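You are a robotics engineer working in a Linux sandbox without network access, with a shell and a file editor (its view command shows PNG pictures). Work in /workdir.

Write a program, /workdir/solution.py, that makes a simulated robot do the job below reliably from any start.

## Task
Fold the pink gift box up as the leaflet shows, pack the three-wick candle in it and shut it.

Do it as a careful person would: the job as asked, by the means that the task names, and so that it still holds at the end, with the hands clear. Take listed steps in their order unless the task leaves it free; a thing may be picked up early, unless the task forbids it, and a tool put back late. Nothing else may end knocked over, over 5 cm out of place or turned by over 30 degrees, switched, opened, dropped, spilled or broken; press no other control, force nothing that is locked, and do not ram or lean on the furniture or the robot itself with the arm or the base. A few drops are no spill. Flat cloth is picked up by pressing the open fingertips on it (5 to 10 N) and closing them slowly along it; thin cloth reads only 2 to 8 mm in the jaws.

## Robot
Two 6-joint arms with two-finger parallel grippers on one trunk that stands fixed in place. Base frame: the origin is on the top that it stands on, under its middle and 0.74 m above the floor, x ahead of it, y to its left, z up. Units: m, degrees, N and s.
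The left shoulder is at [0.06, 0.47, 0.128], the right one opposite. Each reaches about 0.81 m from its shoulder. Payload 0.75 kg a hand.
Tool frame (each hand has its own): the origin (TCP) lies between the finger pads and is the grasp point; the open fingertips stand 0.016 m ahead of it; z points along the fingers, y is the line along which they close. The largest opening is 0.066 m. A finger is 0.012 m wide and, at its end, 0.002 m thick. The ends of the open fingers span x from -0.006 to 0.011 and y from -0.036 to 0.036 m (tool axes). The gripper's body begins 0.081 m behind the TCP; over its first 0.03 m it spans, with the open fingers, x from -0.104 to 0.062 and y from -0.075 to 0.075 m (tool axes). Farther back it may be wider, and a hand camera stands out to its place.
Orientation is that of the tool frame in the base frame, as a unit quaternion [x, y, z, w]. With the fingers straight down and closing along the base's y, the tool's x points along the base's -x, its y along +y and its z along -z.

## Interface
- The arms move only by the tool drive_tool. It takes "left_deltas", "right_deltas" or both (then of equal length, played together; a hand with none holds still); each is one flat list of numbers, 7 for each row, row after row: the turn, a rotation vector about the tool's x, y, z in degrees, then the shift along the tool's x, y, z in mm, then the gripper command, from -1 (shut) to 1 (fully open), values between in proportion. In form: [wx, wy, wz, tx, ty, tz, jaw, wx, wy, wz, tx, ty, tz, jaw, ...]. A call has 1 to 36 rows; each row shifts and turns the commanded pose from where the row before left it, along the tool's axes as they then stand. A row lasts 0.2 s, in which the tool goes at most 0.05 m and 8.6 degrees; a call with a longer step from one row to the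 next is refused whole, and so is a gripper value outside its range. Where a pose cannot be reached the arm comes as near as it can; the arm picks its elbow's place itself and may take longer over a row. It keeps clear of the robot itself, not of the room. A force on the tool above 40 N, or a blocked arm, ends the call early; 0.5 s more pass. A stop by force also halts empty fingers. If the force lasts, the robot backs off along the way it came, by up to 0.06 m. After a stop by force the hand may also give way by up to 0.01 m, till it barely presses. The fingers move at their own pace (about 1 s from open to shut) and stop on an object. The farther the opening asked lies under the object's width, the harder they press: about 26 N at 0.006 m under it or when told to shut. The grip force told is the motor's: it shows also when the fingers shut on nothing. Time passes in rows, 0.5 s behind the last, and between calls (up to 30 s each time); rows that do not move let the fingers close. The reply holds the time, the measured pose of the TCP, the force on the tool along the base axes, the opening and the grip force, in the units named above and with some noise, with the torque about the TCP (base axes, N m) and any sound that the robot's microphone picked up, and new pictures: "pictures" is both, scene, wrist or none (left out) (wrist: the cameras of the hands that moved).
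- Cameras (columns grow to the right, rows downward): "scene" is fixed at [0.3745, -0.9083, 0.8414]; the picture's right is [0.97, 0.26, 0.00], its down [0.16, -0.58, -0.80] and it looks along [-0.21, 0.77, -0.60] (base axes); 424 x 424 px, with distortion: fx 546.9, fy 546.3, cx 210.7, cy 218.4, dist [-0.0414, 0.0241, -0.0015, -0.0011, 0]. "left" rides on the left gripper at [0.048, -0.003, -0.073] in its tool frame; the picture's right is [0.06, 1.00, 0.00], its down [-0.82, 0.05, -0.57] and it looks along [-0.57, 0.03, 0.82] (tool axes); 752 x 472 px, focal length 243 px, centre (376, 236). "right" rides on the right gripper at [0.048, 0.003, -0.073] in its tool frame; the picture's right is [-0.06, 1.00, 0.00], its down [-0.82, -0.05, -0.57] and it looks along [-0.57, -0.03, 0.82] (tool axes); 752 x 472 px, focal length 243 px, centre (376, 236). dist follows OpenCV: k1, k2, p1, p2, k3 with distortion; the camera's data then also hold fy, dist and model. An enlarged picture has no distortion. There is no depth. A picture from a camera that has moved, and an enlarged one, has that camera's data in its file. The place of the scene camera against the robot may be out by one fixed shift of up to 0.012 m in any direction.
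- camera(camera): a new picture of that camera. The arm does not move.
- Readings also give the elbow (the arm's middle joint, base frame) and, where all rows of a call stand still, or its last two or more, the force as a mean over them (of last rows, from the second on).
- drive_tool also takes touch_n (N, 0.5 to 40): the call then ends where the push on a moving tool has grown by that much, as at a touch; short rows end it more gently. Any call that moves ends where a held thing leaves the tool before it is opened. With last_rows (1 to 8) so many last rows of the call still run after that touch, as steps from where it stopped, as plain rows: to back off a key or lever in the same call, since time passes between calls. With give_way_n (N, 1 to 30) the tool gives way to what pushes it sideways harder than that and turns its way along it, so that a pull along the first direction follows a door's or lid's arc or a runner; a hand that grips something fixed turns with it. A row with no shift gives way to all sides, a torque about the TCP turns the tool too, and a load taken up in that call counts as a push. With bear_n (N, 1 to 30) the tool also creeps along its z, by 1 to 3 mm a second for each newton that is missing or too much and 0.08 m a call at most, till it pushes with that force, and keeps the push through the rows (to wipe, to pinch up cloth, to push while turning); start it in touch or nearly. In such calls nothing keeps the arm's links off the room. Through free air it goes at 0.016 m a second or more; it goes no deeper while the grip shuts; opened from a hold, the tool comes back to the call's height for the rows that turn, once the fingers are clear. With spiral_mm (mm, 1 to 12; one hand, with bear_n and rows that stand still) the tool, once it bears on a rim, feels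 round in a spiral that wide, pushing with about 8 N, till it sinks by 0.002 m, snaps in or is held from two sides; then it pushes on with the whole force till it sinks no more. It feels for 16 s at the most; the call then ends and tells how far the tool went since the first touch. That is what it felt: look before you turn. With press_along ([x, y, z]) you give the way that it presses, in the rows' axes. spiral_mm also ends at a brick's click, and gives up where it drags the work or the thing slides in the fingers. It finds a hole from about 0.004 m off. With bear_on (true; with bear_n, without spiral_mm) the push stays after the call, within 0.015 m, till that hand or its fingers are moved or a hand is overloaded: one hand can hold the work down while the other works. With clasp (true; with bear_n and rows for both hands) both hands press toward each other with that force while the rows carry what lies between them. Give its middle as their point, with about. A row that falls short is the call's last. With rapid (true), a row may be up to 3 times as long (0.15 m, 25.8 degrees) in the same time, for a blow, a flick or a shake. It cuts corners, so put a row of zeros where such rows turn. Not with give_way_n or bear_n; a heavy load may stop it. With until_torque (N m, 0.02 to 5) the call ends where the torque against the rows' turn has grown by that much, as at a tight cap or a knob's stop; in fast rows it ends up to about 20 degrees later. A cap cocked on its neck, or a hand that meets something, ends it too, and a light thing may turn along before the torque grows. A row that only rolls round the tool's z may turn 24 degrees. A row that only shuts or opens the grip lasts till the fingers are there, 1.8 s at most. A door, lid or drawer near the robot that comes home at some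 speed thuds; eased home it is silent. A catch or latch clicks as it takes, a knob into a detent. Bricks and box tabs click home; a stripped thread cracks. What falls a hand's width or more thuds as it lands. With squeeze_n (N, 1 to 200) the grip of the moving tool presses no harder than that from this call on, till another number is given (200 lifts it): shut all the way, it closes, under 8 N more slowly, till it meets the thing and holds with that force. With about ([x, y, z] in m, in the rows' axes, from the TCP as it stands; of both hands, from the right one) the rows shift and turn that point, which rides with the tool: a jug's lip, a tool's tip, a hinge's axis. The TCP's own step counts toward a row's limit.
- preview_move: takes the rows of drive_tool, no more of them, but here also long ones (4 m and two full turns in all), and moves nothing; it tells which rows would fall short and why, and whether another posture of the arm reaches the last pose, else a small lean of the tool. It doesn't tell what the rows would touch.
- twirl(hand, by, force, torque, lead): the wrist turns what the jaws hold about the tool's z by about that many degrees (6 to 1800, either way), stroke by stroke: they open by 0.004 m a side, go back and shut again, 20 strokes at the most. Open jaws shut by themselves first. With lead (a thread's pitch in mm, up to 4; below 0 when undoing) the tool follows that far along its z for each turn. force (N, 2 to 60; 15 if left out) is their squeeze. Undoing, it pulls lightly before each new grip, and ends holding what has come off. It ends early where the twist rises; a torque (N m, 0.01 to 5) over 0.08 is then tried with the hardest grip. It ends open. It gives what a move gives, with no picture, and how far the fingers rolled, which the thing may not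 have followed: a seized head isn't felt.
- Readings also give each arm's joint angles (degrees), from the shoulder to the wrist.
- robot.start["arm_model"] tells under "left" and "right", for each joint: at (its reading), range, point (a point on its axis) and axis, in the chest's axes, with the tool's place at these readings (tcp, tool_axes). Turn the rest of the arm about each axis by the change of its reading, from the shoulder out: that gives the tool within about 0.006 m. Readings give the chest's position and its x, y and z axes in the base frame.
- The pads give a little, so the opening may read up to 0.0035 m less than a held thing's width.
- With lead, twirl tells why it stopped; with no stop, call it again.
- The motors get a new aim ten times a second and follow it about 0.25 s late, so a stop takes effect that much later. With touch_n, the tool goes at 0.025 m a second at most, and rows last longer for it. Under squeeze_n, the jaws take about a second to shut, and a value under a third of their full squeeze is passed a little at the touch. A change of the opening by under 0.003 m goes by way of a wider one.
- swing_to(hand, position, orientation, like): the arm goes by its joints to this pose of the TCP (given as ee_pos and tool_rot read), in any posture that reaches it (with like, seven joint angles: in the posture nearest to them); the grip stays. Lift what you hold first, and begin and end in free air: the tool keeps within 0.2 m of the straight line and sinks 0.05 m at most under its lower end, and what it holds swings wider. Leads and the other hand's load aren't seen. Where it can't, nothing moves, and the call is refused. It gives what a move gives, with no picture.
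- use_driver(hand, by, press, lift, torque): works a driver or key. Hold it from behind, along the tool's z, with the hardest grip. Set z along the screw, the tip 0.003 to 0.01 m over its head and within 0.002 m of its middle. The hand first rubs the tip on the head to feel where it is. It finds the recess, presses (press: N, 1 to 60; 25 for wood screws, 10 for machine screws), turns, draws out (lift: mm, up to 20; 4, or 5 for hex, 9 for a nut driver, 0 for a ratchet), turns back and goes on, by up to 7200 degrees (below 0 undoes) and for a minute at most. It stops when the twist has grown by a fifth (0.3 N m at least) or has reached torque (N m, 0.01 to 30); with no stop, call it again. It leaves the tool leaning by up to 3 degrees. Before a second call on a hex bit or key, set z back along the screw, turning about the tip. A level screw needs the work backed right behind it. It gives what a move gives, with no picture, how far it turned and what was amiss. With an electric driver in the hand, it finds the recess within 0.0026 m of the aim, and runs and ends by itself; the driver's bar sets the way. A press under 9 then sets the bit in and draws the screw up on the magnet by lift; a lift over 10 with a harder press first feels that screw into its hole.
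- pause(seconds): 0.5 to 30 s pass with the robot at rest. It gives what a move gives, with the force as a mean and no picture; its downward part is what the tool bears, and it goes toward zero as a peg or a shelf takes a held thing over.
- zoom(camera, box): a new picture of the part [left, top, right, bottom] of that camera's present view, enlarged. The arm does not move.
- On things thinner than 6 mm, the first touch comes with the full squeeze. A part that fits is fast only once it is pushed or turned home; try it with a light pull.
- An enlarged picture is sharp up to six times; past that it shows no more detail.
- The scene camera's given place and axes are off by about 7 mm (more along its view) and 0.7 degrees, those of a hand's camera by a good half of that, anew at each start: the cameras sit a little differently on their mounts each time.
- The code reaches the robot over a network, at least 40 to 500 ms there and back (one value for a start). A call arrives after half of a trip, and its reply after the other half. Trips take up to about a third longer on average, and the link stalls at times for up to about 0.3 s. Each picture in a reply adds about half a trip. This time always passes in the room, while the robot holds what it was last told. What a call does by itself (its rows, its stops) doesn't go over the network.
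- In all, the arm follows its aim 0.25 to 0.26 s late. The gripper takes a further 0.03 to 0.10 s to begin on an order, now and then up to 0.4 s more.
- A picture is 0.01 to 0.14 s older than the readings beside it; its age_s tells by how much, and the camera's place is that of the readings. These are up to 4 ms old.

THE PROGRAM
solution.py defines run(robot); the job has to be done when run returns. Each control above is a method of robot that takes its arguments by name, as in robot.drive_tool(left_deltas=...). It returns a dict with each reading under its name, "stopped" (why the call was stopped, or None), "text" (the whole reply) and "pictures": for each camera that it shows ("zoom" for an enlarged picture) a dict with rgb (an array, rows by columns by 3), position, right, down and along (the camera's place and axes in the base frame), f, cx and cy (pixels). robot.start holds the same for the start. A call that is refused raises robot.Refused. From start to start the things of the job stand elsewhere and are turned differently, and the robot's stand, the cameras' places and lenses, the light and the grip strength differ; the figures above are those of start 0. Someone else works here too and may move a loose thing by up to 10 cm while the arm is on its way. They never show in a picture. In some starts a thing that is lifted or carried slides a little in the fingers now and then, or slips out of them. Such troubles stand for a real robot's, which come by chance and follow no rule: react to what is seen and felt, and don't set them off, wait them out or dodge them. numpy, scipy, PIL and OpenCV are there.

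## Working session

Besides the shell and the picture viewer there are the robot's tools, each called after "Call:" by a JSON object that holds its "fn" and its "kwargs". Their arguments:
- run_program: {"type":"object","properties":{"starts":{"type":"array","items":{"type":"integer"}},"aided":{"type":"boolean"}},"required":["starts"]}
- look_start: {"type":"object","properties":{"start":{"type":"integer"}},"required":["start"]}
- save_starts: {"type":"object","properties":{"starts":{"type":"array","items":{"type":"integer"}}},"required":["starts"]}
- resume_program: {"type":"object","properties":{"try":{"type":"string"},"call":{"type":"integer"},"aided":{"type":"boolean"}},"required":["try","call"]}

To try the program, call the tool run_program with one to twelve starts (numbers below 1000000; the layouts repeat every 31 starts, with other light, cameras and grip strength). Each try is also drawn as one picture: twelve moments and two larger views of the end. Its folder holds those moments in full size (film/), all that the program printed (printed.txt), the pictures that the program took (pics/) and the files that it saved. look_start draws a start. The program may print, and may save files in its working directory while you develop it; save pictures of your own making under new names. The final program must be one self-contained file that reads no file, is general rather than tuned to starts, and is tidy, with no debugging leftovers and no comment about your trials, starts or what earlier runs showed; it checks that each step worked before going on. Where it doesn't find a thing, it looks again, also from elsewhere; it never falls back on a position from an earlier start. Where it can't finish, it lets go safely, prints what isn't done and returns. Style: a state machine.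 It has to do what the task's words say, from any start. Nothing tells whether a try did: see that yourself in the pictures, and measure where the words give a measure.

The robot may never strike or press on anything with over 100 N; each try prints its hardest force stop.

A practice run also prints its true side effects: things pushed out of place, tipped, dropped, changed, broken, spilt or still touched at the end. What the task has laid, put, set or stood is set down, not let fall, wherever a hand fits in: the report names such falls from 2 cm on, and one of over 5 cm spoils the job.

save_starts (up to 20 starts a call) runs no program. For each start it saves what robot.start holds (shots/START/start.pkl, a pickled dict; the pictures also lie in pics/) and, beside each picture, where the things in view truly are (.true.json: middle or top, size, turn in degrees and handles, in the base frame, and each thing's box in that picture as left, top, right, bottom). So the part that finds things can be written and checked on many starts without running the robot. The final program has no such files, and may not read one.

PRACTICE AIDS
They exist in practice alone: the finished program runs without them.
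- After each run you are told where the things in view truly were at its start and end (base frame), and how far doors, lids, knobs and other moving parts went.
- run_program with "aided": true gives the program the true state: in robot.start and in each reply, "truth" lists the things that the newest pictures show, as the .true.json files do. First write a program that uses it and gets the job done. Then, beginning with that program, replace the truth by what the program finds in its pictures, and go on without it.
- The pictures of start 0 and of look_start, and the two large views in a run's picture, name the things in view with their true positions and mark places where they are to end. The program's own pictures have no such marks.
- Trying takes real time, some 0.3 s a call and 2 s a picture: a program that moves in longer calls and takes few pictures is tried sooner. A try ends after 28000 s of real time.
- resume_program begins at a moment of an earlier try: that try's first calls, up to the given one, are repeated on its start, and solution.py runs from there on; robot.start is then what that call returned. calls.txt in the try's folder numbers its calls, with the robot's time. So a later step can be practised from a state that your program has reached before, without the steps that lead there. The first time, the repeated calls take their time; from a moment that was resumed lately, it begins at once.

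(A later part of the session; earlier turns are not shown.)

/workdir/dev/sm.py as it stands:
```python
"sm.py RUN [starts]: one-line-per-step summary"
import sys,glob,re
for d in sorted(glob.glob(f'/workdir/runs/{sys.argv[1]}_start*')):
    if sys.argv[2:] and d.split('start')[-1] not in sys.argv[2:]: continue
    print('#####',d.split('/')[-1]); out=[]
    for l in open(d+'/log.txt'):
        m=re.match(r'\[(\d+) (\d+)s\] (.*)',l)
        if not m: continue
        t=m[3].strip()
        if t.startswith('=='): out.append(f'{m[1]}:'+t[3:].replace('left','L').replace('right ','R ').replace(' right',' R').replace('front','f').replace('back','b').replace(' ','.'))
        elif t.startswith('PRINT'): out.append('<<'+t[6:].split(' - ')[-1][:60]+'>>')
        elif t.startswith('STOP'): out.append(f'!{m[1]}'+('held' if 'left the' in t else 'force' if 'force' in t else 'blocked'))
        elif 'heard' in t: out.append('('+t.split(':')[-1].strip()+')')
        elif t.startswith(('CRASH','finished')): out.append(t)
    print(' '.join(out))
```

Call:
{"fn": "run_program", "kwargs": {"starts": [21,23,24,25,26,27], "aided": true}}

```text
start 21: the program ran to its end; ended at 984 s after 427 calls; force stops 0; side effects: none; picture: runs/087_start21/film.png
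truly, at the start (base frame, m): pink gift box middle [0.158, -0.034, 0.002], turned 102.0 degrees; three-wick candle middle [0.103, 0.26, 0.017], turned -44.0 degrees; pink gift box left front ear middle [0.258, -0.124, 0.002], turned to -0.0 degrees (shut 90.0, open 0.0); pink gift box front wall middle [0.236, -0.017, 0.002], turned to 0.0 degrees (shut 90.0, open 0.0); pink gift box left outer wall middle [0.182, -0.147, 0.002], turned to -0.0 degrees (shut 90.0, open 0.0); pink gift box right front ear middle [0.213, 0.088, 0.002], turned to -0.0 degrees (shut 90.0, open 0.0); pink gift box left wall top middle [0.188, -0.176, 0.002], turned to 0.0 degrees (shut 90.0, open 0.0); pink gift box left inner wall middle [0.195, -0.204, 0.002], turned to 0.0 degrees (shut 90.0, open 0.0); pink gift box right outer wall middle [0.134, 0.078, 0.002], turned to -0.0 degrees (shut 90.0, open 0.0); pink gift box left back ear middle [0.103, -0.157, 0.002], turned to 0.0 degrees (shut 90.0, open 0.0); pink gift box back wall middle [0.079, -0.051, 0.002], turned to -0.0 degrees (shut 90.0, open 0.0); pink gift box right inner wall middle [0.121, 0.136, 0.002], turned to 0.0 degrees (shut 90.0, open 0.0); pink gift box right back ear middle [0.058, 0.055, 0.002], turned to 0.0 degrees (shut 90.0, open 0.0); pink gift box left lid wing middle [0.021, -0.162, 0.002], turned to 0.0 degrees (shut 90.0, open 0.0); pink gift box lid middle [0.002, -0.068, 0.002], turned to -0.0 degrees (shut 90.0, open 0.0)
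truly, at the end (base frame, m): pink gift box middle [0.221, -0.007, 0.001], turned 90.0 degrees; pink gift box left wall top middle [0.221, -0.092, 0.054], turned to 90.1 degrees (shut 90.0, open 0.0); pink gift box right wall top middle [0.22, 0.078, 0.054], turned to 89.6 degrees (shut 90.0, open 0.0); pink gift box left outer wall middle [0.221, -0.096, 0.028], turned to 89.5 degrees (shut 90.0, open 0.0); pink gift box left lid wing middle [0.221, -0.084, 0.033], turned to 88.8 degrees (shut 90.0, open 0.0); pink gift box left inner wall middle [0.221, -0.088, 0.028], turned to 89.1 degrees (shut 90.0, open 0.0); pink gift box right outer wall middle [0.22, 0.082, 0.028], turned to 89.5 degrees (shut 90.0, open 0.0); pink gift box right front ear middle [0.251, 0.078, 0.027], turned to 89.5 degrees (shut 90.0, open 0.0); pink gift box right lid wing middle [0.22, 0.07, 0.033], turned to 88.8 degrees (shut 90.0, open 0.0); pink gift box right inner wall middle [0.22, 0.074, 0.028], turned to 89.6 degrees (shut 90.0, open 0.0); pink gift box lid middle [0.22, -0.007, 0.052], turned to 91.4 degrees (shut 90.0, open 0.0); pink gift box front wall middle [0.275, -0.007, 0.028], turned to 89.0 degrees (shut 90.0, open 0.0); pink gift box tuck flap middle [0.272, -0.007, 0.027], turned to 88.1 degrees (shut 90.0, open 0.0); pink gift box back wall middle [0.167, -0.007, 0.028], turned to 91.2 degrees (shut 90.0, open 0.0)
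truly, parts that move: pink gift box left front ear turns from 90 (shut) to 0 (open) degrees: -0 at the start, -25.9 to 163.7 on the way, 89.5 at the end; pink gift box front wall turns from 90 (shut) to 0 (open) degrees: 0 at the start, -0.1 to 137.2 on the way, 89 at the end; pink gift box left outer wall turns from 90 (shut) to 0 (open) degrees: -0 at the start, -0.1 to 90.5 on the way, 89.5 at the end; pink gift box right front ear turns from 90 (shut) to 0 (open) degrees: -0 at the start, -2 to 166.9 on the way, 89.5 at the end; pink gift box left wall top turns from 90 (shut) to 0 (open) degrees: 0 at the start, 0 to 98.7 on the way, 90.1 at the end; pink gift box left inner wall turns from 90 (shut) to 0 (open) degrees: 0 at the start, 0 to 104 on the way, 89.1 at the end; pink gift box right outer wall turns from 90 (shut) to 0 (open) degrees: -0 at the start, -0.1 to 90.5 on the way, 89.5 at the end; pink gift box left back ear turns from 90 (shut) to 0 (open) degrees: 0 at the start, -38.5 to 155 on the way, 89.5 at the end

start 23: the program ran to its end; ended at 882 s after 403 calls; force stops 0; side effects: none; picture: runs/087_start23/film.png
truly, at the start (base frame, m): pink gift box middle [0.185, 0.036, 0.002], turned 67.0 degrees; three-wick candle middle [0.176, 0.242, 0.019], turned -173.0 degrees; pink gift box inside top [0.181, 0.038, 0.003], turned 67.0 degrees; pink gift box right inner wall middle [0.253, 0.196, 0.002], turned to -0.0 degrees (shut 90.0, open 0.0); pink gift box right wall top middle [0.242, 0.169, 0.002], turned to -0.0 degrees (shut 90.0, open 0.0); pink gift box right outer wall middle [0.23, 0.142, 0.002], turned to -0.0 degrees (shut 90.0, open 0.0); pink gift box right back ear middle [0.155, 0.167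, 0.002], turned to 0.0 degrees (shut 90.0, open 0.0); pink gift box right front ear middle [0.3, 0.104, 0.002], turned to -0.0 degrees (shut 90.0, open 0.0); pink gift box right lid wing middle [0.075, 0.188, 0.002], turned to 0.0 degrees (shut 90.0, open 0.0)
truly, at the end (base frame, m): pink gift box middle [0.217, -0.005, 0.001], turned 90.0 degrees; pink gift box left wall top middle [0.218, -0.09, 0.055], turned to 89.5 degrees (shut 90.0, open 0.0); pink gift box right wall top middle [0.217, 0.08, 0.055], turned to 89.3 degrees (shut 90.0, open 0.0); pink gift box left outer wall middle [0.218, -0.094, 0.028], turned to 89.5 degrees (shut 90.0, open 0.0); pink gift box left lid wing middle [0.217, -0.082, 0.033], turned to 88.8 degrees (shut 90.0, open 0.0); pink gift box left inner wall middle [0.218, -0.086, 0.029], turned to 89.8 degrees (shut 90.0, open 0.0); pink gift box right front ear middle [0.248, 0.08, 0.027], turned to 89.4 degrees (shut 90.0, open 0.0); pink gift box right outer wall middle [0.217, 0.084, 0.028], turned to 89.5 degrees (shut 90.0, open 0.0); pink gift box right lid wing middle [0.217, 0.072, 0.033], turned to 88.8 degrees (shut 90.0, open 0.0); pink gift box right inner wall middle [0.217, 0.076, 0.029], turned to 89.9 degrees (shut 90.0, open 0.0); pink gift box lid middle [0.217, -0.005, 0.052], turned to 91.3 degrees (shut 90.0, open 0.0); pink gift box front wall middle [0.272, -0.005, 0.028], turned to 89.0 degrees (shut 90.0, open 0.0); pink gift box tuck flap middle [0.269, -0.005, 0.027], turned to 88.2 degrees (shut 90.0, open 0.0); pink gift box back wall middle [0.164, -0.005, 0.028], turned to 91.2 degrees (shut 90.0, open 0.0)
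truly, parts that move: pink gift box right inner wall turns from 90 (shut) to 0 (open) degrees: -0 at the start, -0.1 to 105 on the way, 89.9 at the end; pink gift box right wall top turns from 90 (shut) to 0 (open) degrees: -0 at the start, -0 to 98.4 on the way, 89.3 at the end; pink gift box right outer wall turns from 90 (shut) to 0 (open) degrees: -0 at the start, -0.6 to 90.5 on the way, 89.5 at the end; pink gift box right back ear turns from 90 (shut) to 0 (open) degrees: 0 at the start, -40.7 to 155.7 on the way, 89.5 at the end; pink gift box right front ear turns from 90 (shut) to 0 (open) degrees: -0 at the start, -2 to 168.1 on the way, 89.4 at the end; pink gift box right lid wing turns from 90 (shut) to 0 (open) degrees: 0 at the start, 0 to 163.7 on the way, 88.8 at the end; pink gift box back wall turns from 90 (shut) to 0 (open) degrees: 0 at the start, 0 to 153.6 on the way, 91.2 at the end; pink gift box front wall turns from 90 (shut) to 0 (open) degrees: -0 at the start, -0 to 137.5 on the way, 89 at the end

start 24: the program ran to its end; ended at 979 s after 410 calls; force stops 0; side effects: none; picture: runs/087_start24/film.png
truly, at the start (base frame, m): pink gift box middle [0.15, 0.039, 0.002], turned 110.0 degrees; three-wick candle middle [0.134, 0.284, 0.019], turned 50.0 degrees; pink gift box inside top [0.146, 0.038, 0.003], turned 110.0 degrees; pink gift box right front ear middle [0.187, 0.168, 0.002], turned to -0.0 degrees (shut 90.0, open 0.0); pink gift box right inner wall middle [0.091, 0.203, 0.002], turned to -0.0 degrees (shut 90.0, open 0.0); pink gift box left inner wall middle [0.209, -0.125, 0.002], turned to -0.0 degrees (shut 90.0, open 0.0); pink gift box right wall top middle [0.101, 0.175, 0.002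], turned to -0.0 degrees (shut 90.0, open 0.0)
truly, at the end (base frame, m): pink gift box middle [0.212, -0.007, 0.001], turned 91.0 degrees; pink gift box left wall top middle [0.214, -0.092, 0.055], turned to 88.3 degrees (shut 90.0, open 0.0); pink gift box right wall top middle [0.211, 0.079, 0.055], turned to 88.1 degrees (shut 90.0, open 0.0); pink gift box left outer wall middle [0.214, -0.095, 0.028], turned to 89.5 degrees (shut 90.0, open 0.0); pink gift box left front ear middle [0.245, -0.091, 0.027], turned to 89.5 degrees (shut 90.0, open 0.0); pink gift box left lid wing middle [0.212, -0.084, 0.033], turned to 88.8 degrees (shut 90.0, open 0.0); pink gift box left inner wall middle [0.214, -0.088, 0.029], turned to 91.0 degrees (shut 90.0, open 0.0); pink gift box right outer wall middle [0.211, 0.082, 0.028], turned to 89.5 degrees (shut 90.0, open 0.0); pink gift box right inner wall middle [0.211, 0.075, 0.029], turned to 91.1 degrees (shut 90.0, open 0.0); pink gift box right lid wing middle [0.21, 0.071, 0.033], turned to 88.8 degrees (shut 90.0, open 0.0); pink gift box lid middle [0.211, -0.007, 0.052], turned to 92.3 degrees (shut 90.0, open 0.0); pink gift box front wall middle [0.267, -0.006, 0.028], turned to 89.0 degrees (shut 90.0, open 0.0); pink gift box tuck flap middle [0.263, -0.006, 0.027], turned to 87.1 degrees (shut 90.0, open 0.0); pink gift box back wall middle [0.159, -0.007, 0.028], turned to 90.3 degrees (shut 90.0, open 0.0)
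truly, parts that move: pink gift box right front ear turns from 90 (shut) to 0 (open) degrees: -0 at the start, -2.2 to 166 on the way, 89.4 at the end; pink gift box right inner wall turns from 90 (shut) to 0 (open) degrees: -0 at the start, -0 to 109.4 on the way, 91.1 at the end; pink gift box left inner wall turns from 90 (shut) to 0 (open) degrees: -0 at the start, -0 to 108.7 on the way, 91 at the end; pink gift box right wall top turns from 90 (shut) to 0 (open) degrees: -0 at the start, -0 to 98.5 on the way, 88.1 at the end; pink gift box front wall turns from 90 (shut) to 0 (open) degrees: 0 at the start, 0 to 137.3 on the way, 89 at the end; pink gift box right outer wall turns from 90 (shut) to 0 (open) degrees: 0 at the start, -0.6 to 90.5 on the way, 89.5 at the end; pink gift box right back ear turns from 90 (shut) to 0 (open) degrees: -0 at the start, -47.9 to 149.2 on the way, 89.5 at the end; pink gift box left front ear turns from 90 (shut) to 0 (open) degrees: 0 at the start, -25.9 to 164.4 on the way, 89.5 at the end

start 25: the program ran to its end; ended at 901 s after 403 calls; force stops 0; side effects: none; picture: runs/087_start25/film.png
truly, at the start (base frame, m): pink gift box middle [0.215, 0.042, 0.002], turned 95.0 degrees; three-wick candle middle [0.182, 0.259, 0.019], turned 90.0 degrees; pink gift box inside top [0.211, 0.042, 0.003], turned 95.0 degrees; pink gift box right inner wall middle [0.199, 0.215, 0.002], turned to -0.0 degrees (shut 90.0, open 0.0); pink gift box right front ear middle [0.284, 0.157, 0.002], turned to -0.0 degrees (shut 90.0, open 0.0); pink gift box right wall top middle [0.201, 0.186, 0.002], turned to -0.0 degrees (shut 90.0, open 0.0); pink gift box right outer wall middle [0.204, 0.156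, 0.002], turned to 0.0 degrees (shut 90.0, open 0.0); pink gift box right back ear middle [0.126, 0.142, 0.002], turned to 0.0 degrees (shut 90.0, open 0.0); pink gift box front wall middle [0.295, 0.05, 0.002], turned to -0.0 degrees (shut 90.0, open 0.0); pink gift box left inner wall middle [0.231, -0.131, 0.002], turned to -0.0 degrees (shut 90.0, open 0.0); pink gift box right lid wing middle [0.046, 0.123, 0.002], turned to 0.0 degrees (shut 90.0, open 0.0); pink gift box back wall middle [0.135, 0.034, 0.002], turned to 0.0 degrees (shut 90.0, open 0.0)
truly, at the end (base frame, m): pink gift box middle [0.215, -0.004, 0.001], turned 89.0 degrees; pink gift box left wall top middle [0.214, -0.089, 0.055], turned to 88.4 degrees (shut 90.0, open 0.0); pink gift box right wall top middle [0.216, 0.081, 0.054], turned to 90.0 degrees (shut 90.0, open 0.0); pink gift box left front ear middle [0.245, -0.09, 0.027], turned to 89.4 degrees (shut 90.0, open 0.0); pink gift box left outer wall middle [0.214, -0.093, 0.028], turned to 89.4 degrees (shut 90.0, open 0.0); pink gift box left inner wall middle [0.214, -0.086, 0.029], turned to 90.9 degrees (shut 90.0, open 0.0); pink gift box right outer wall middle [0.217, 0.084, 0.028], turned to 89.4 degrees (shut 90.0, open 0.0); pink gift box right front ear middle [0.247, 0.08, 0.027], turned to 89.4 degrees (shut 90.0, open 0.0); pink gift box left lid wing middle [0.208, -0.082, 0.033], turned to 88.8 degrees (shut 90.0, open 0.0); pink gift box right inner wall middle [0.216, 0.077, 0.028], turned to 89.3 degrees (shut 90.0, open 0.0); pink gift box right lid wing middle [0.211, 0.073, 0.033], turned to 88.8 degrees (shut 90.0, open 0.0); pink gift box left back ear middle [0.181, -0.089, 0.028], turned to 89.4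 degrees (shut 90.0, open 0.0); pink gift box right back ear middle [0.184, 0.081, 0.028], turned to 89.4 degrees (shut 90.0, open 0.0); pink gift box lid middle [0.209, -0.004, 0.052], turned to 97.2 degrees (shut 90.0, open 0.0); pink gift box front wall middle [0.27, -0.005, 0.028], turned to 89.0 degrees (shut 90.0, open 0.0); pink gift box tuck flap middle [0.264, -0.005, 0.027], turned to 81.5 degrees (shut 90.0, open 0.0)
truly, parts that move: pink gift box right inner wall turns from 90 (shut) to 0 (open) degrees: -0 at the start, -0.1 to 103.2 on the way, 89.3 at the end; pink gift box right front ear turns from 90 (shut) to 0 (open) degrees: -0 at the start, -1.3 to 166.9 on the way, 89.4 at the end; pink gift box right wall top turns from 90 (shut) to 0 (open) degrees: -0 at the start, -0 to 98.9 on the way, 90 at the end; pink gift box right outer wall turns from 90 (shut) to 0 (open) degrees: 0 at the start, -0.1 to 90.5 on the way, 89.4 at the end; pink gift box right back ear turns from 90 (shut) to 0 (open) degrees: 0 at the start, -32.9 to 155.3 on the way, 89.4 at the end; pink gift box front wall turns from 90 (shut) to 0 (open) degrees: -0 at the start, -0 to 136.5 on the way, 89 at the end; pink gift box left inner wall turns from 90 (shut) to 0 (open) degrees: -0 at the start, -0.1 to 109.1 on the way, 90.9 at the end; pink gift box right lid wing turns from 90 (shut) to 0 (open) degrees: 0 at the start, 0 to 163.8 on the way, 88.8 at the end

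start 26: the program ran to its end; ended at 972 s after 448 calls; force stops 0; side effects: none; picture: runs/087_start26/film.png
truly, at the start (base frame, m): pink gift box middle [0.195, -0.021, 0.002], turned 90.0 degrees; three-wick candle middle [0.094, 0.303, 0.017], turned 126.0 degrees; pink gift box inside top [0.191, -0.021, 0.003], turned 90.0 degrees; pink gift box left inner wall middle [0.195, -0.195, 0.002], turned to 0.0 degrees (shut 90.0, open 0.0); pink gift box right inner wall middle [0.196, 0.153, 0.002], turned to 0.0 degrees (shut 90.0, open 0.0); pink gift box left front ear middle [0.274, -0.13, 0.002], turned to -0.0 degrees (shut 90.0, open 0.0); pink gift box left wall top middle [0.195, -0.166, 0.002], turned to 0.0 degrees (shut 90.0, open 0.0); pink gift box right wall top middle [0.196, 0.124, 0.002], turned to 0.0 degrees (shut 90.0, open 0.0); pink gift box right front ear middle [0.275, 0.087, 0.002], turned to -0.0 degrees (shut 90.0, open 0.0); pink gift box right outer wall middle [0.196, 0.094, 0.002], turned to -0.0 degrees (shut 90.0, open 0.0); pink gift box left outer wall middle [0.195, -0.136, 0.002], turned to -0.0 degrees (shut 90.0, open 0.0)
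truly, at the end (base frame, m): pink gift box left wall top middle [0.216, -0.091, 0.055], turned to 88.5 degrees (shut 90.0, open 0.0); pink gift box right wall top middle [0.215, 0.079, 0.055], turned to 89.5 degrees (shut 90.0, open 0.0); pink gift box left outer wall middle [0.216, -0.095, 0.028], turned to 89.4 degrees (shut 90.0, open 0.0); pink gift box left front ear middle [0.246, -0.091, 0.027], turned to 89.4 degrees (shut 90.0, open 0.0); pink gift box left inner wall middle [0.216, -0.088, 0.029], turned to 90.8 degrees (shut 90.0, open 0.0); pink gift box left lid wing middle [0.21, -0.084, 0.033], turned to 88.8 degrees (shut 90.0, open 0.0); pink gift box right outer wall middle [0.215, 0.082, 0.028], turned to 89.4 degrees (shut 90.0, open 0.0); pink gift box right front ear middle [0.246, 0.079, 0.027], turned to 89.4 degrees (shut 90.0, open 0.0); pink gift box left back ear middle [0.183, -0.091, 0.028], turned to 89.4 degrees (shut 90.0, open 0.0); pink gift box right inner wall middle [0.215, 0.075, 0.029], turned to 89.7 degrees (shut 90.0, open 0.0); pink gift box right lid wing middle [0.209, 0.071, 0.033], turned to 88.8 degrees (shut 90.0, open 0.0); pink gift box right back ear middle [0.182, 0.079, 0.028], turned to 89.4 degrees (shut 90.0, open 0.0); pink gift box lid middle [0.21, -0.006, 0.052], turned to 96.8 degrees (shut 90.0, open 0.0); pink gift box front wall middle [0.27, -0.006, 0.028], turned to 89.0 degrees (shut 90.0, open 0.0); pink gift box tuck flap middle [0.264, -0.006, 0.027], turned to 82.0 degrees (shut 90.0, open 0.0); pink gift box back wall middle [0.159, -0.006, 0.028], turned to 85.7 degrees (shut 90.0, open 0.0)
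truly, parts that move: pink gift box left inner wall turns from 90 (shut) to 0 (open) degrees: 0 at the start, 0 to 109.2 on the way, 90.8 at the end; pink gift box right inner wall turns from 90 (shut) to 0 (open) degrees: 0 at the start, 0 to 103.7 on the way, 89.7 at the end; pink gift box left front ear turns from 90 (shut) to 0 (open) degrees: -0 at the start, -25.8 to 163 on the way, 89.4 at the end; pink gift box left wall top turns from 90 (shut) to 0 (open) degrees: 0 at the start, 0 to 98.5 on the way, 88.5 at the end; pink gift box right wall top turns from 90 (shut) to 0 (open) degrees: 0 at the start, 0 to 98.7 on the way, 89.5 at the end; pink gift box right front ear turns from 90 (shut) to 0 (open) degrees: -0 at the start, -1.7 to 165.2 on the way, 89.4 at the end; pink gift box right outer wall turns from 90 (shut) to 0 (open) degrees: -0 at the start, -0.1 to 90.5 on the way, 89.4 at the end; pink gift box left outer wall turns from 90 (shut) to 0 (open) degrees: -0 at the start, -0.1 to 90.5 on the way, 89.4 at the end

start 27: the program ran to its end; ended at 963 s after 391 calls; force stops 0; side effects: none; picture: runs/087_start27/film.png
truly, at the start (base frame, m): pink gift box middle [0.218, -0.014, 0.002], turned 109.0 degrees; three-wick candle middle [0.097, 0.295, 0.017], turned -116.0 degrees; pink gift box inside top [0.214, -0.015, 0.003], turned 109.0 degrees; pink gift box front wall middle [0.294, 0.012, 0.002], turned to 0.0 degrees (shut 90.0, open 0.0); pink gift box left front ear middle [0.328, -0.091, 0.002], turned to -0.0 degrees (shut 90.0, open 0.0); pink gift box left outer wall middle [0.255, -0.122, 0.002], turned to -0.0 degrees (shut 90.0, open 0.0); pink gift box left wall top middle [0.265, -0.151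, 0.002], turned to 0.0 degrees (shut 90.0, open 0.0); pink gift box right front ear middle [0.257, 0.115, 0.002], turned to -0.0 degrees (shut 90.0, open 0.0); pink gift box back wall middle [0.141, -0.04, 0.002], turned to -0.0 degrees (shut 90.0, open 0.0); pink gift box left inner wall middle [0.274, -0.178, 0.002], turned to 0.0 degrees (shut 90.0, open 0.0); pink gift box right outer wall middle [0.18, 0.095, 0.002], turned to -0.0 degrees (shut 90.0, open 0.0); pink gift box left back ear middle [0.178, -0.142, 0.002], turned to 0.0 degrees (shut 90.0, open 0.0); pink gift box right wall top middle [0.171, 0.123, 0.002], turned to 0.0 degrees (shut 90.0, open 0.0); pink gift box right inner wall middle [0.161, 0.151, 0.002], turned to 0.0 degrees (shut 90.0, open 0.0); pink gift box lid middle [0.067, -0.065, 0.002], turned to -0.0 degrees (shut 90.0, open 0.0); pink gift box left lid wing middle [0.097, -0.157, 0.002], turned to 0.0 degrees (shut 90.0, open 0.0)
truly, at the end (base frame, m): pink gift box middle [0.219, -0.004, 0.001], turned 90.0 degrees; pink gift box left wall top middle [0.218, -0.089, 0.055], turned to 89.0 degrees (shut 90.0, open 0.0); pink gift box right wall top middle [0.22, 0.082, 0.055], turned to 89.0 degrees (shut 90.0, open 0.0); pink gift box left outer wall middle [0.218, -0.092, 0.028], turned to 89.4 degrees (shut 90.0, open 0.0); pink gift box left lid wing middle [0.216, -0.081, 0.033], turned to 88.8 degrees (shut 90.0, open 0.0); pink gift box left inner wall middle [0.218, -0.085, 0.029], turned to 90.2 degrees (shut 90.0, open 0.0); pink gift box right outer wall middle [0.22, 0.085, 0.028], turned to 89.4 degrees (shut 90.0, open 0.0); pink gift box right inner wall middle [0.22, 0.078, 0.029], turned to 90.2 degrees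 (shut 90.0, open 0.0); pink gift box lid middle [0.216, -0.004, 0.052], turned to 93.7 degrees (shut 90.0, open 0.0); pink gift box front wall middle [0.273, -0.004, 0.028], turned to 89.0 degrees (shut 90.0, open 0.0); pink gift box back wall middle [0.164, -0.003, 0.028], turned to 88.8 degrees (shut 90.0, open 0.0)
truly, parts that move: pink gift box front wall turns from 90 (shut) to 0 (open) degrees: 0 at the start, 0 to 137.7 on the way, 89 at the end; pink gift box left front ear turns from 90 (shut) to 0 (open) degrees: -0 at the start, -25.8 to 162.7 on the way, 89.4 at the end; pink gift box left outer wall turns from 90 (shut) to 0 (open) degrees: -0 at the start, -0.1 to 90.5 on the way, 89.4 at the end; pink gift box left wall top turns from 90 (shut) to 0 (open) degrees: 0 at the start, 0 to 98.4 on the way, 89 at the end; pink gift box right front ear turns from 90 (shut) to 0 (open) degrees: -0 at the start, -2.1 to 167 on the way, 89.4 at the end; pink gift box back wall turns from 90 (shut) to 0 (open) degrees: -0 at the start, -0.1 to 152.6 on the way, 88.8 at the end; pink gift box left inner wall turns from 90 (shut) to 0 (open) degrees: 0 at the start, 0 to 105.7 on the way, 90.2 at the end; pink gift box right outer wall turns from 90 (shut) to 0 (open) degrees: -0 at the start, -0.3 to 90.5 on the way, 89.4 at the end
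```

```bash
cd /workdir && cp -r src src_087 && python3 dev/sm.py 087 | tail -120
```

```text
##### 087_start21
0:find_blank 17:find_candle 22:drag_blank 35:park_candle 55:survey_again 68:flip_ear.f 91:flip_ear.f 105:raise_wall.f <<raise_wall: swing_to was refused: it found no way there; not>> 106:recover 108:raise_wall.f 126:slide_to_b_station 138:flip_ear.b 152:raise_wall.b 183:fold_ear.L.f 199:fold_ear.L.b 207:fold_ear.R.f 225:fold_ear.R.b 233:right_b_wall.R 241:raise_side.R 252:right_b_wall.R 260:roll_side.R (click, click) 273:seat_side.R 283:raise_side.L 304:roll_side.L (click, click) 317:seat_side.L 327:pack_candle 351:bend_flap.L.wing 366:fold_wing.L 374:bend_flap.R.wing 391:fold_wing.R 399:bend_flap.R.tuck 407:shut_lid.R 427:end <<The candle is packed and the box is shut.>> finished Rfear=90 fro=89 Rout=90 Lfear=90 Rtop=90 Rinn=89 Lout=90 Rbear=90 bac=91 Linn=90 Lbear=90 Rwin=89 lid=91 tuc=88 Ltop=90 Lwin=89
##### 087_start23
0:find_blank 17:find_candle 22:park_candle 42:drag_blank 55:survey_again 68:flip_ear.f 82:raise_wall.f 100:slide_to_b_station 112:flip_ear.b 126:raise_wall.b 157:fold_ear.L.f 173:fold_ear.L.b 181:fold_ear.R.f 199:fold_ear.R.b 207:right_b_wall.R 215:raise_side.R 226:right_b_wall.R 234:roll_side.R (click, click) 247:seat_side.R 257:raise_side.L 278:roll_side.L (click, click) 291:seat_side.L 301:pack_candle 325:bend_flap.L.wing 340:fold_wing.L 348:bend_flap.R.wing 365:fold_wing.R 373:bend_flap.R.tuck 381:shut_lid.R !390held 403:end <<The candle is packed and the box is shut.>> finished Linn=90 Ltop=89 Lout=90 Lbear=90 Lfear=89 Lwin=89 bac=91 fro=89 lid=91 tuc=88 Rout=90 Rbear=90 Rfear=90 Rinn=90 Rtop=90 Rwin=89
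##### 087_start24
0:find_blank 17:find_candle 22:park_candle 42:drag_blank 55:survey_again 68:flip_ear.f 83:raise_wall.f 101:slide_to_b_station 113:flip_ear.b 127:raise_wall.b 158:fold_ear.L.f 174:fold_ear.L.b 182:fold_ear.R.f 200:fold_ear.R.b 208:right_b_wall.R 216:raise_side.R 227:right_b_wall.R 235:roll_side.R (click, click) 248:seat_side.R 258:raise_side.L 279:roll_side.L (click, click) 292:seat_side.L 302:pack_candle 312:pack_candle 334:bend_flap.L.wing 349:fold_wing.L 357:bend_flap.R.wing 374:fold_wing.R 382:bend_flap.R.tuck 390:shut_lid.R 410:end <<The candle is packed and the box is shut.>> finished Lfear=89 Linn=91 Rinn=91 Ltop=88 fro=89 Lout=90 Lbear=90 Rfear=90 bac=90 Rout=90 Rtop=88 Lwin=89 Rbear=90 Rwin=89 lid=92 tuc=87
##### 087_start25
0:find_blank 17:find_candle 22:park_candle 42:drag_blank 55:survey_again 68:flip_ear.f 83:raise_wall.f 101:slide_to_b_station 113:flip_ear.b 128:raise_wall.b 159:fold_ear.L.f 175:fold_ear.L.b 183:fold_ear.R.f 201:fold_ear.R.b 209:right_b_wall.R 217:raise_side.R 228:right_b_wall.R 236:roll_side.R (click, click) 249:seat_side.R 259:raise_side.L 280:roll_side.L (click, click) 293:seat_side.L 303:pack_candle 327:bend_flap.L.wing 342:fold_wing.L 350:bend_flap.R.wing 367:fold_wing.R 375:bend_flap.R.tuck 383:shut_lid.R 403:end <<The candle is packed and the box is shut.>> finished Linn=89 Lfear=89 Ltop=90 Lout=89 Lbear=89 fro=89 Rinn=91 Lwin=89 bac=85 lid=97 Rfear=89 Rout=89 Rbear=89 Rtop=88 Rwin=89 tuc=82
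##### 087_start26
0:find_blank 17:find_candle 22:drag_blank 35:park_candle 55:survey_again 68:flip_ear.f 91:flip_ear.f 106:raise_wall.f 124:slide_to_b_station 136:flip_ear.b 158:flip_ear.b 173:raise_wall.b 204:fold_ear.L.f 220:fold_ear.L.b 228:fold_ear.R.f 246:fold_ear.R.b 254:right_b_wall.R 262:raise_side.R 273:right_b_wall.R 281:roll_side.R (click, click) 294:seat_side.R 304:raise_side.L 325:roll_side.L (click, click) 338:seat_side.L 348:pack_candle 372:bend_flap.L.wing 387:fold_wing.L 395:bend_flap.R.wing 412:fold_wing.R 420:bend_flap.R.tuck 428:shut_lid.R 448:end <<The candle is packed and the box is shut.>> finished Rinn=91 Linn=90 Rfear=89 Rtop=88 Ltop=90 Lfear=89 Lout=89 Rout=89 Lbear=89 fro=89 Lwin=89 bac=86 lid=97 Rbear=89 Rwin=89 tuc=82
##### 087_start27
0:find_blank 17:find_candle 22:drag_blank 35:survey_again 48:flip_ear.f 70:raise_wall.f 88:slide_to_b_station 100:flip_ear.b 114:raise_wall.b 145:fold_ear.L.f 161:fold_ear.L.b 169:fold_ear.R.f 187:fold_ear.R.b 195:right_b_wall.R 203:raise_side.R 214:right_b_wall.R 222:roll_side.R (click, click) 235:seat_side.R 245:raise_side.L 266:roll_side.L !273held (click, click) 281:seat_side.L 291:pack_candle 315:bend_flap.L.wing 330:fold_wing.L 338:bend_flap.R.wing 355:fold_wing.R 363:bend_flap.R.tuck 371:shut_lid.R 391:end <<The candle is packed and the box is shut.>> finished fro=89 Rfear=89 Rout=89 Rtop=89 Lfear=89 bac=89 Rinn=90 Lout=89 Rbear=89 Ltop=89 Linn=90 lid=94 Rwin=89 tuc=85 Lbear=89 Lwin=89
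```

```bash
cd /workdir && wc -l src/*.py
```

```text
  133 src/a_base.py
  127 src/b_box.py
   88 src/c_track.py
  254 src/c_vision.py
  278 src/d_rig.py
  155 src/e_look.py
  731 src/f_steps.py
  156 src/g_main.py
   17 src/x_prev.py
  119 src/z_debug.py
 2058 total
```

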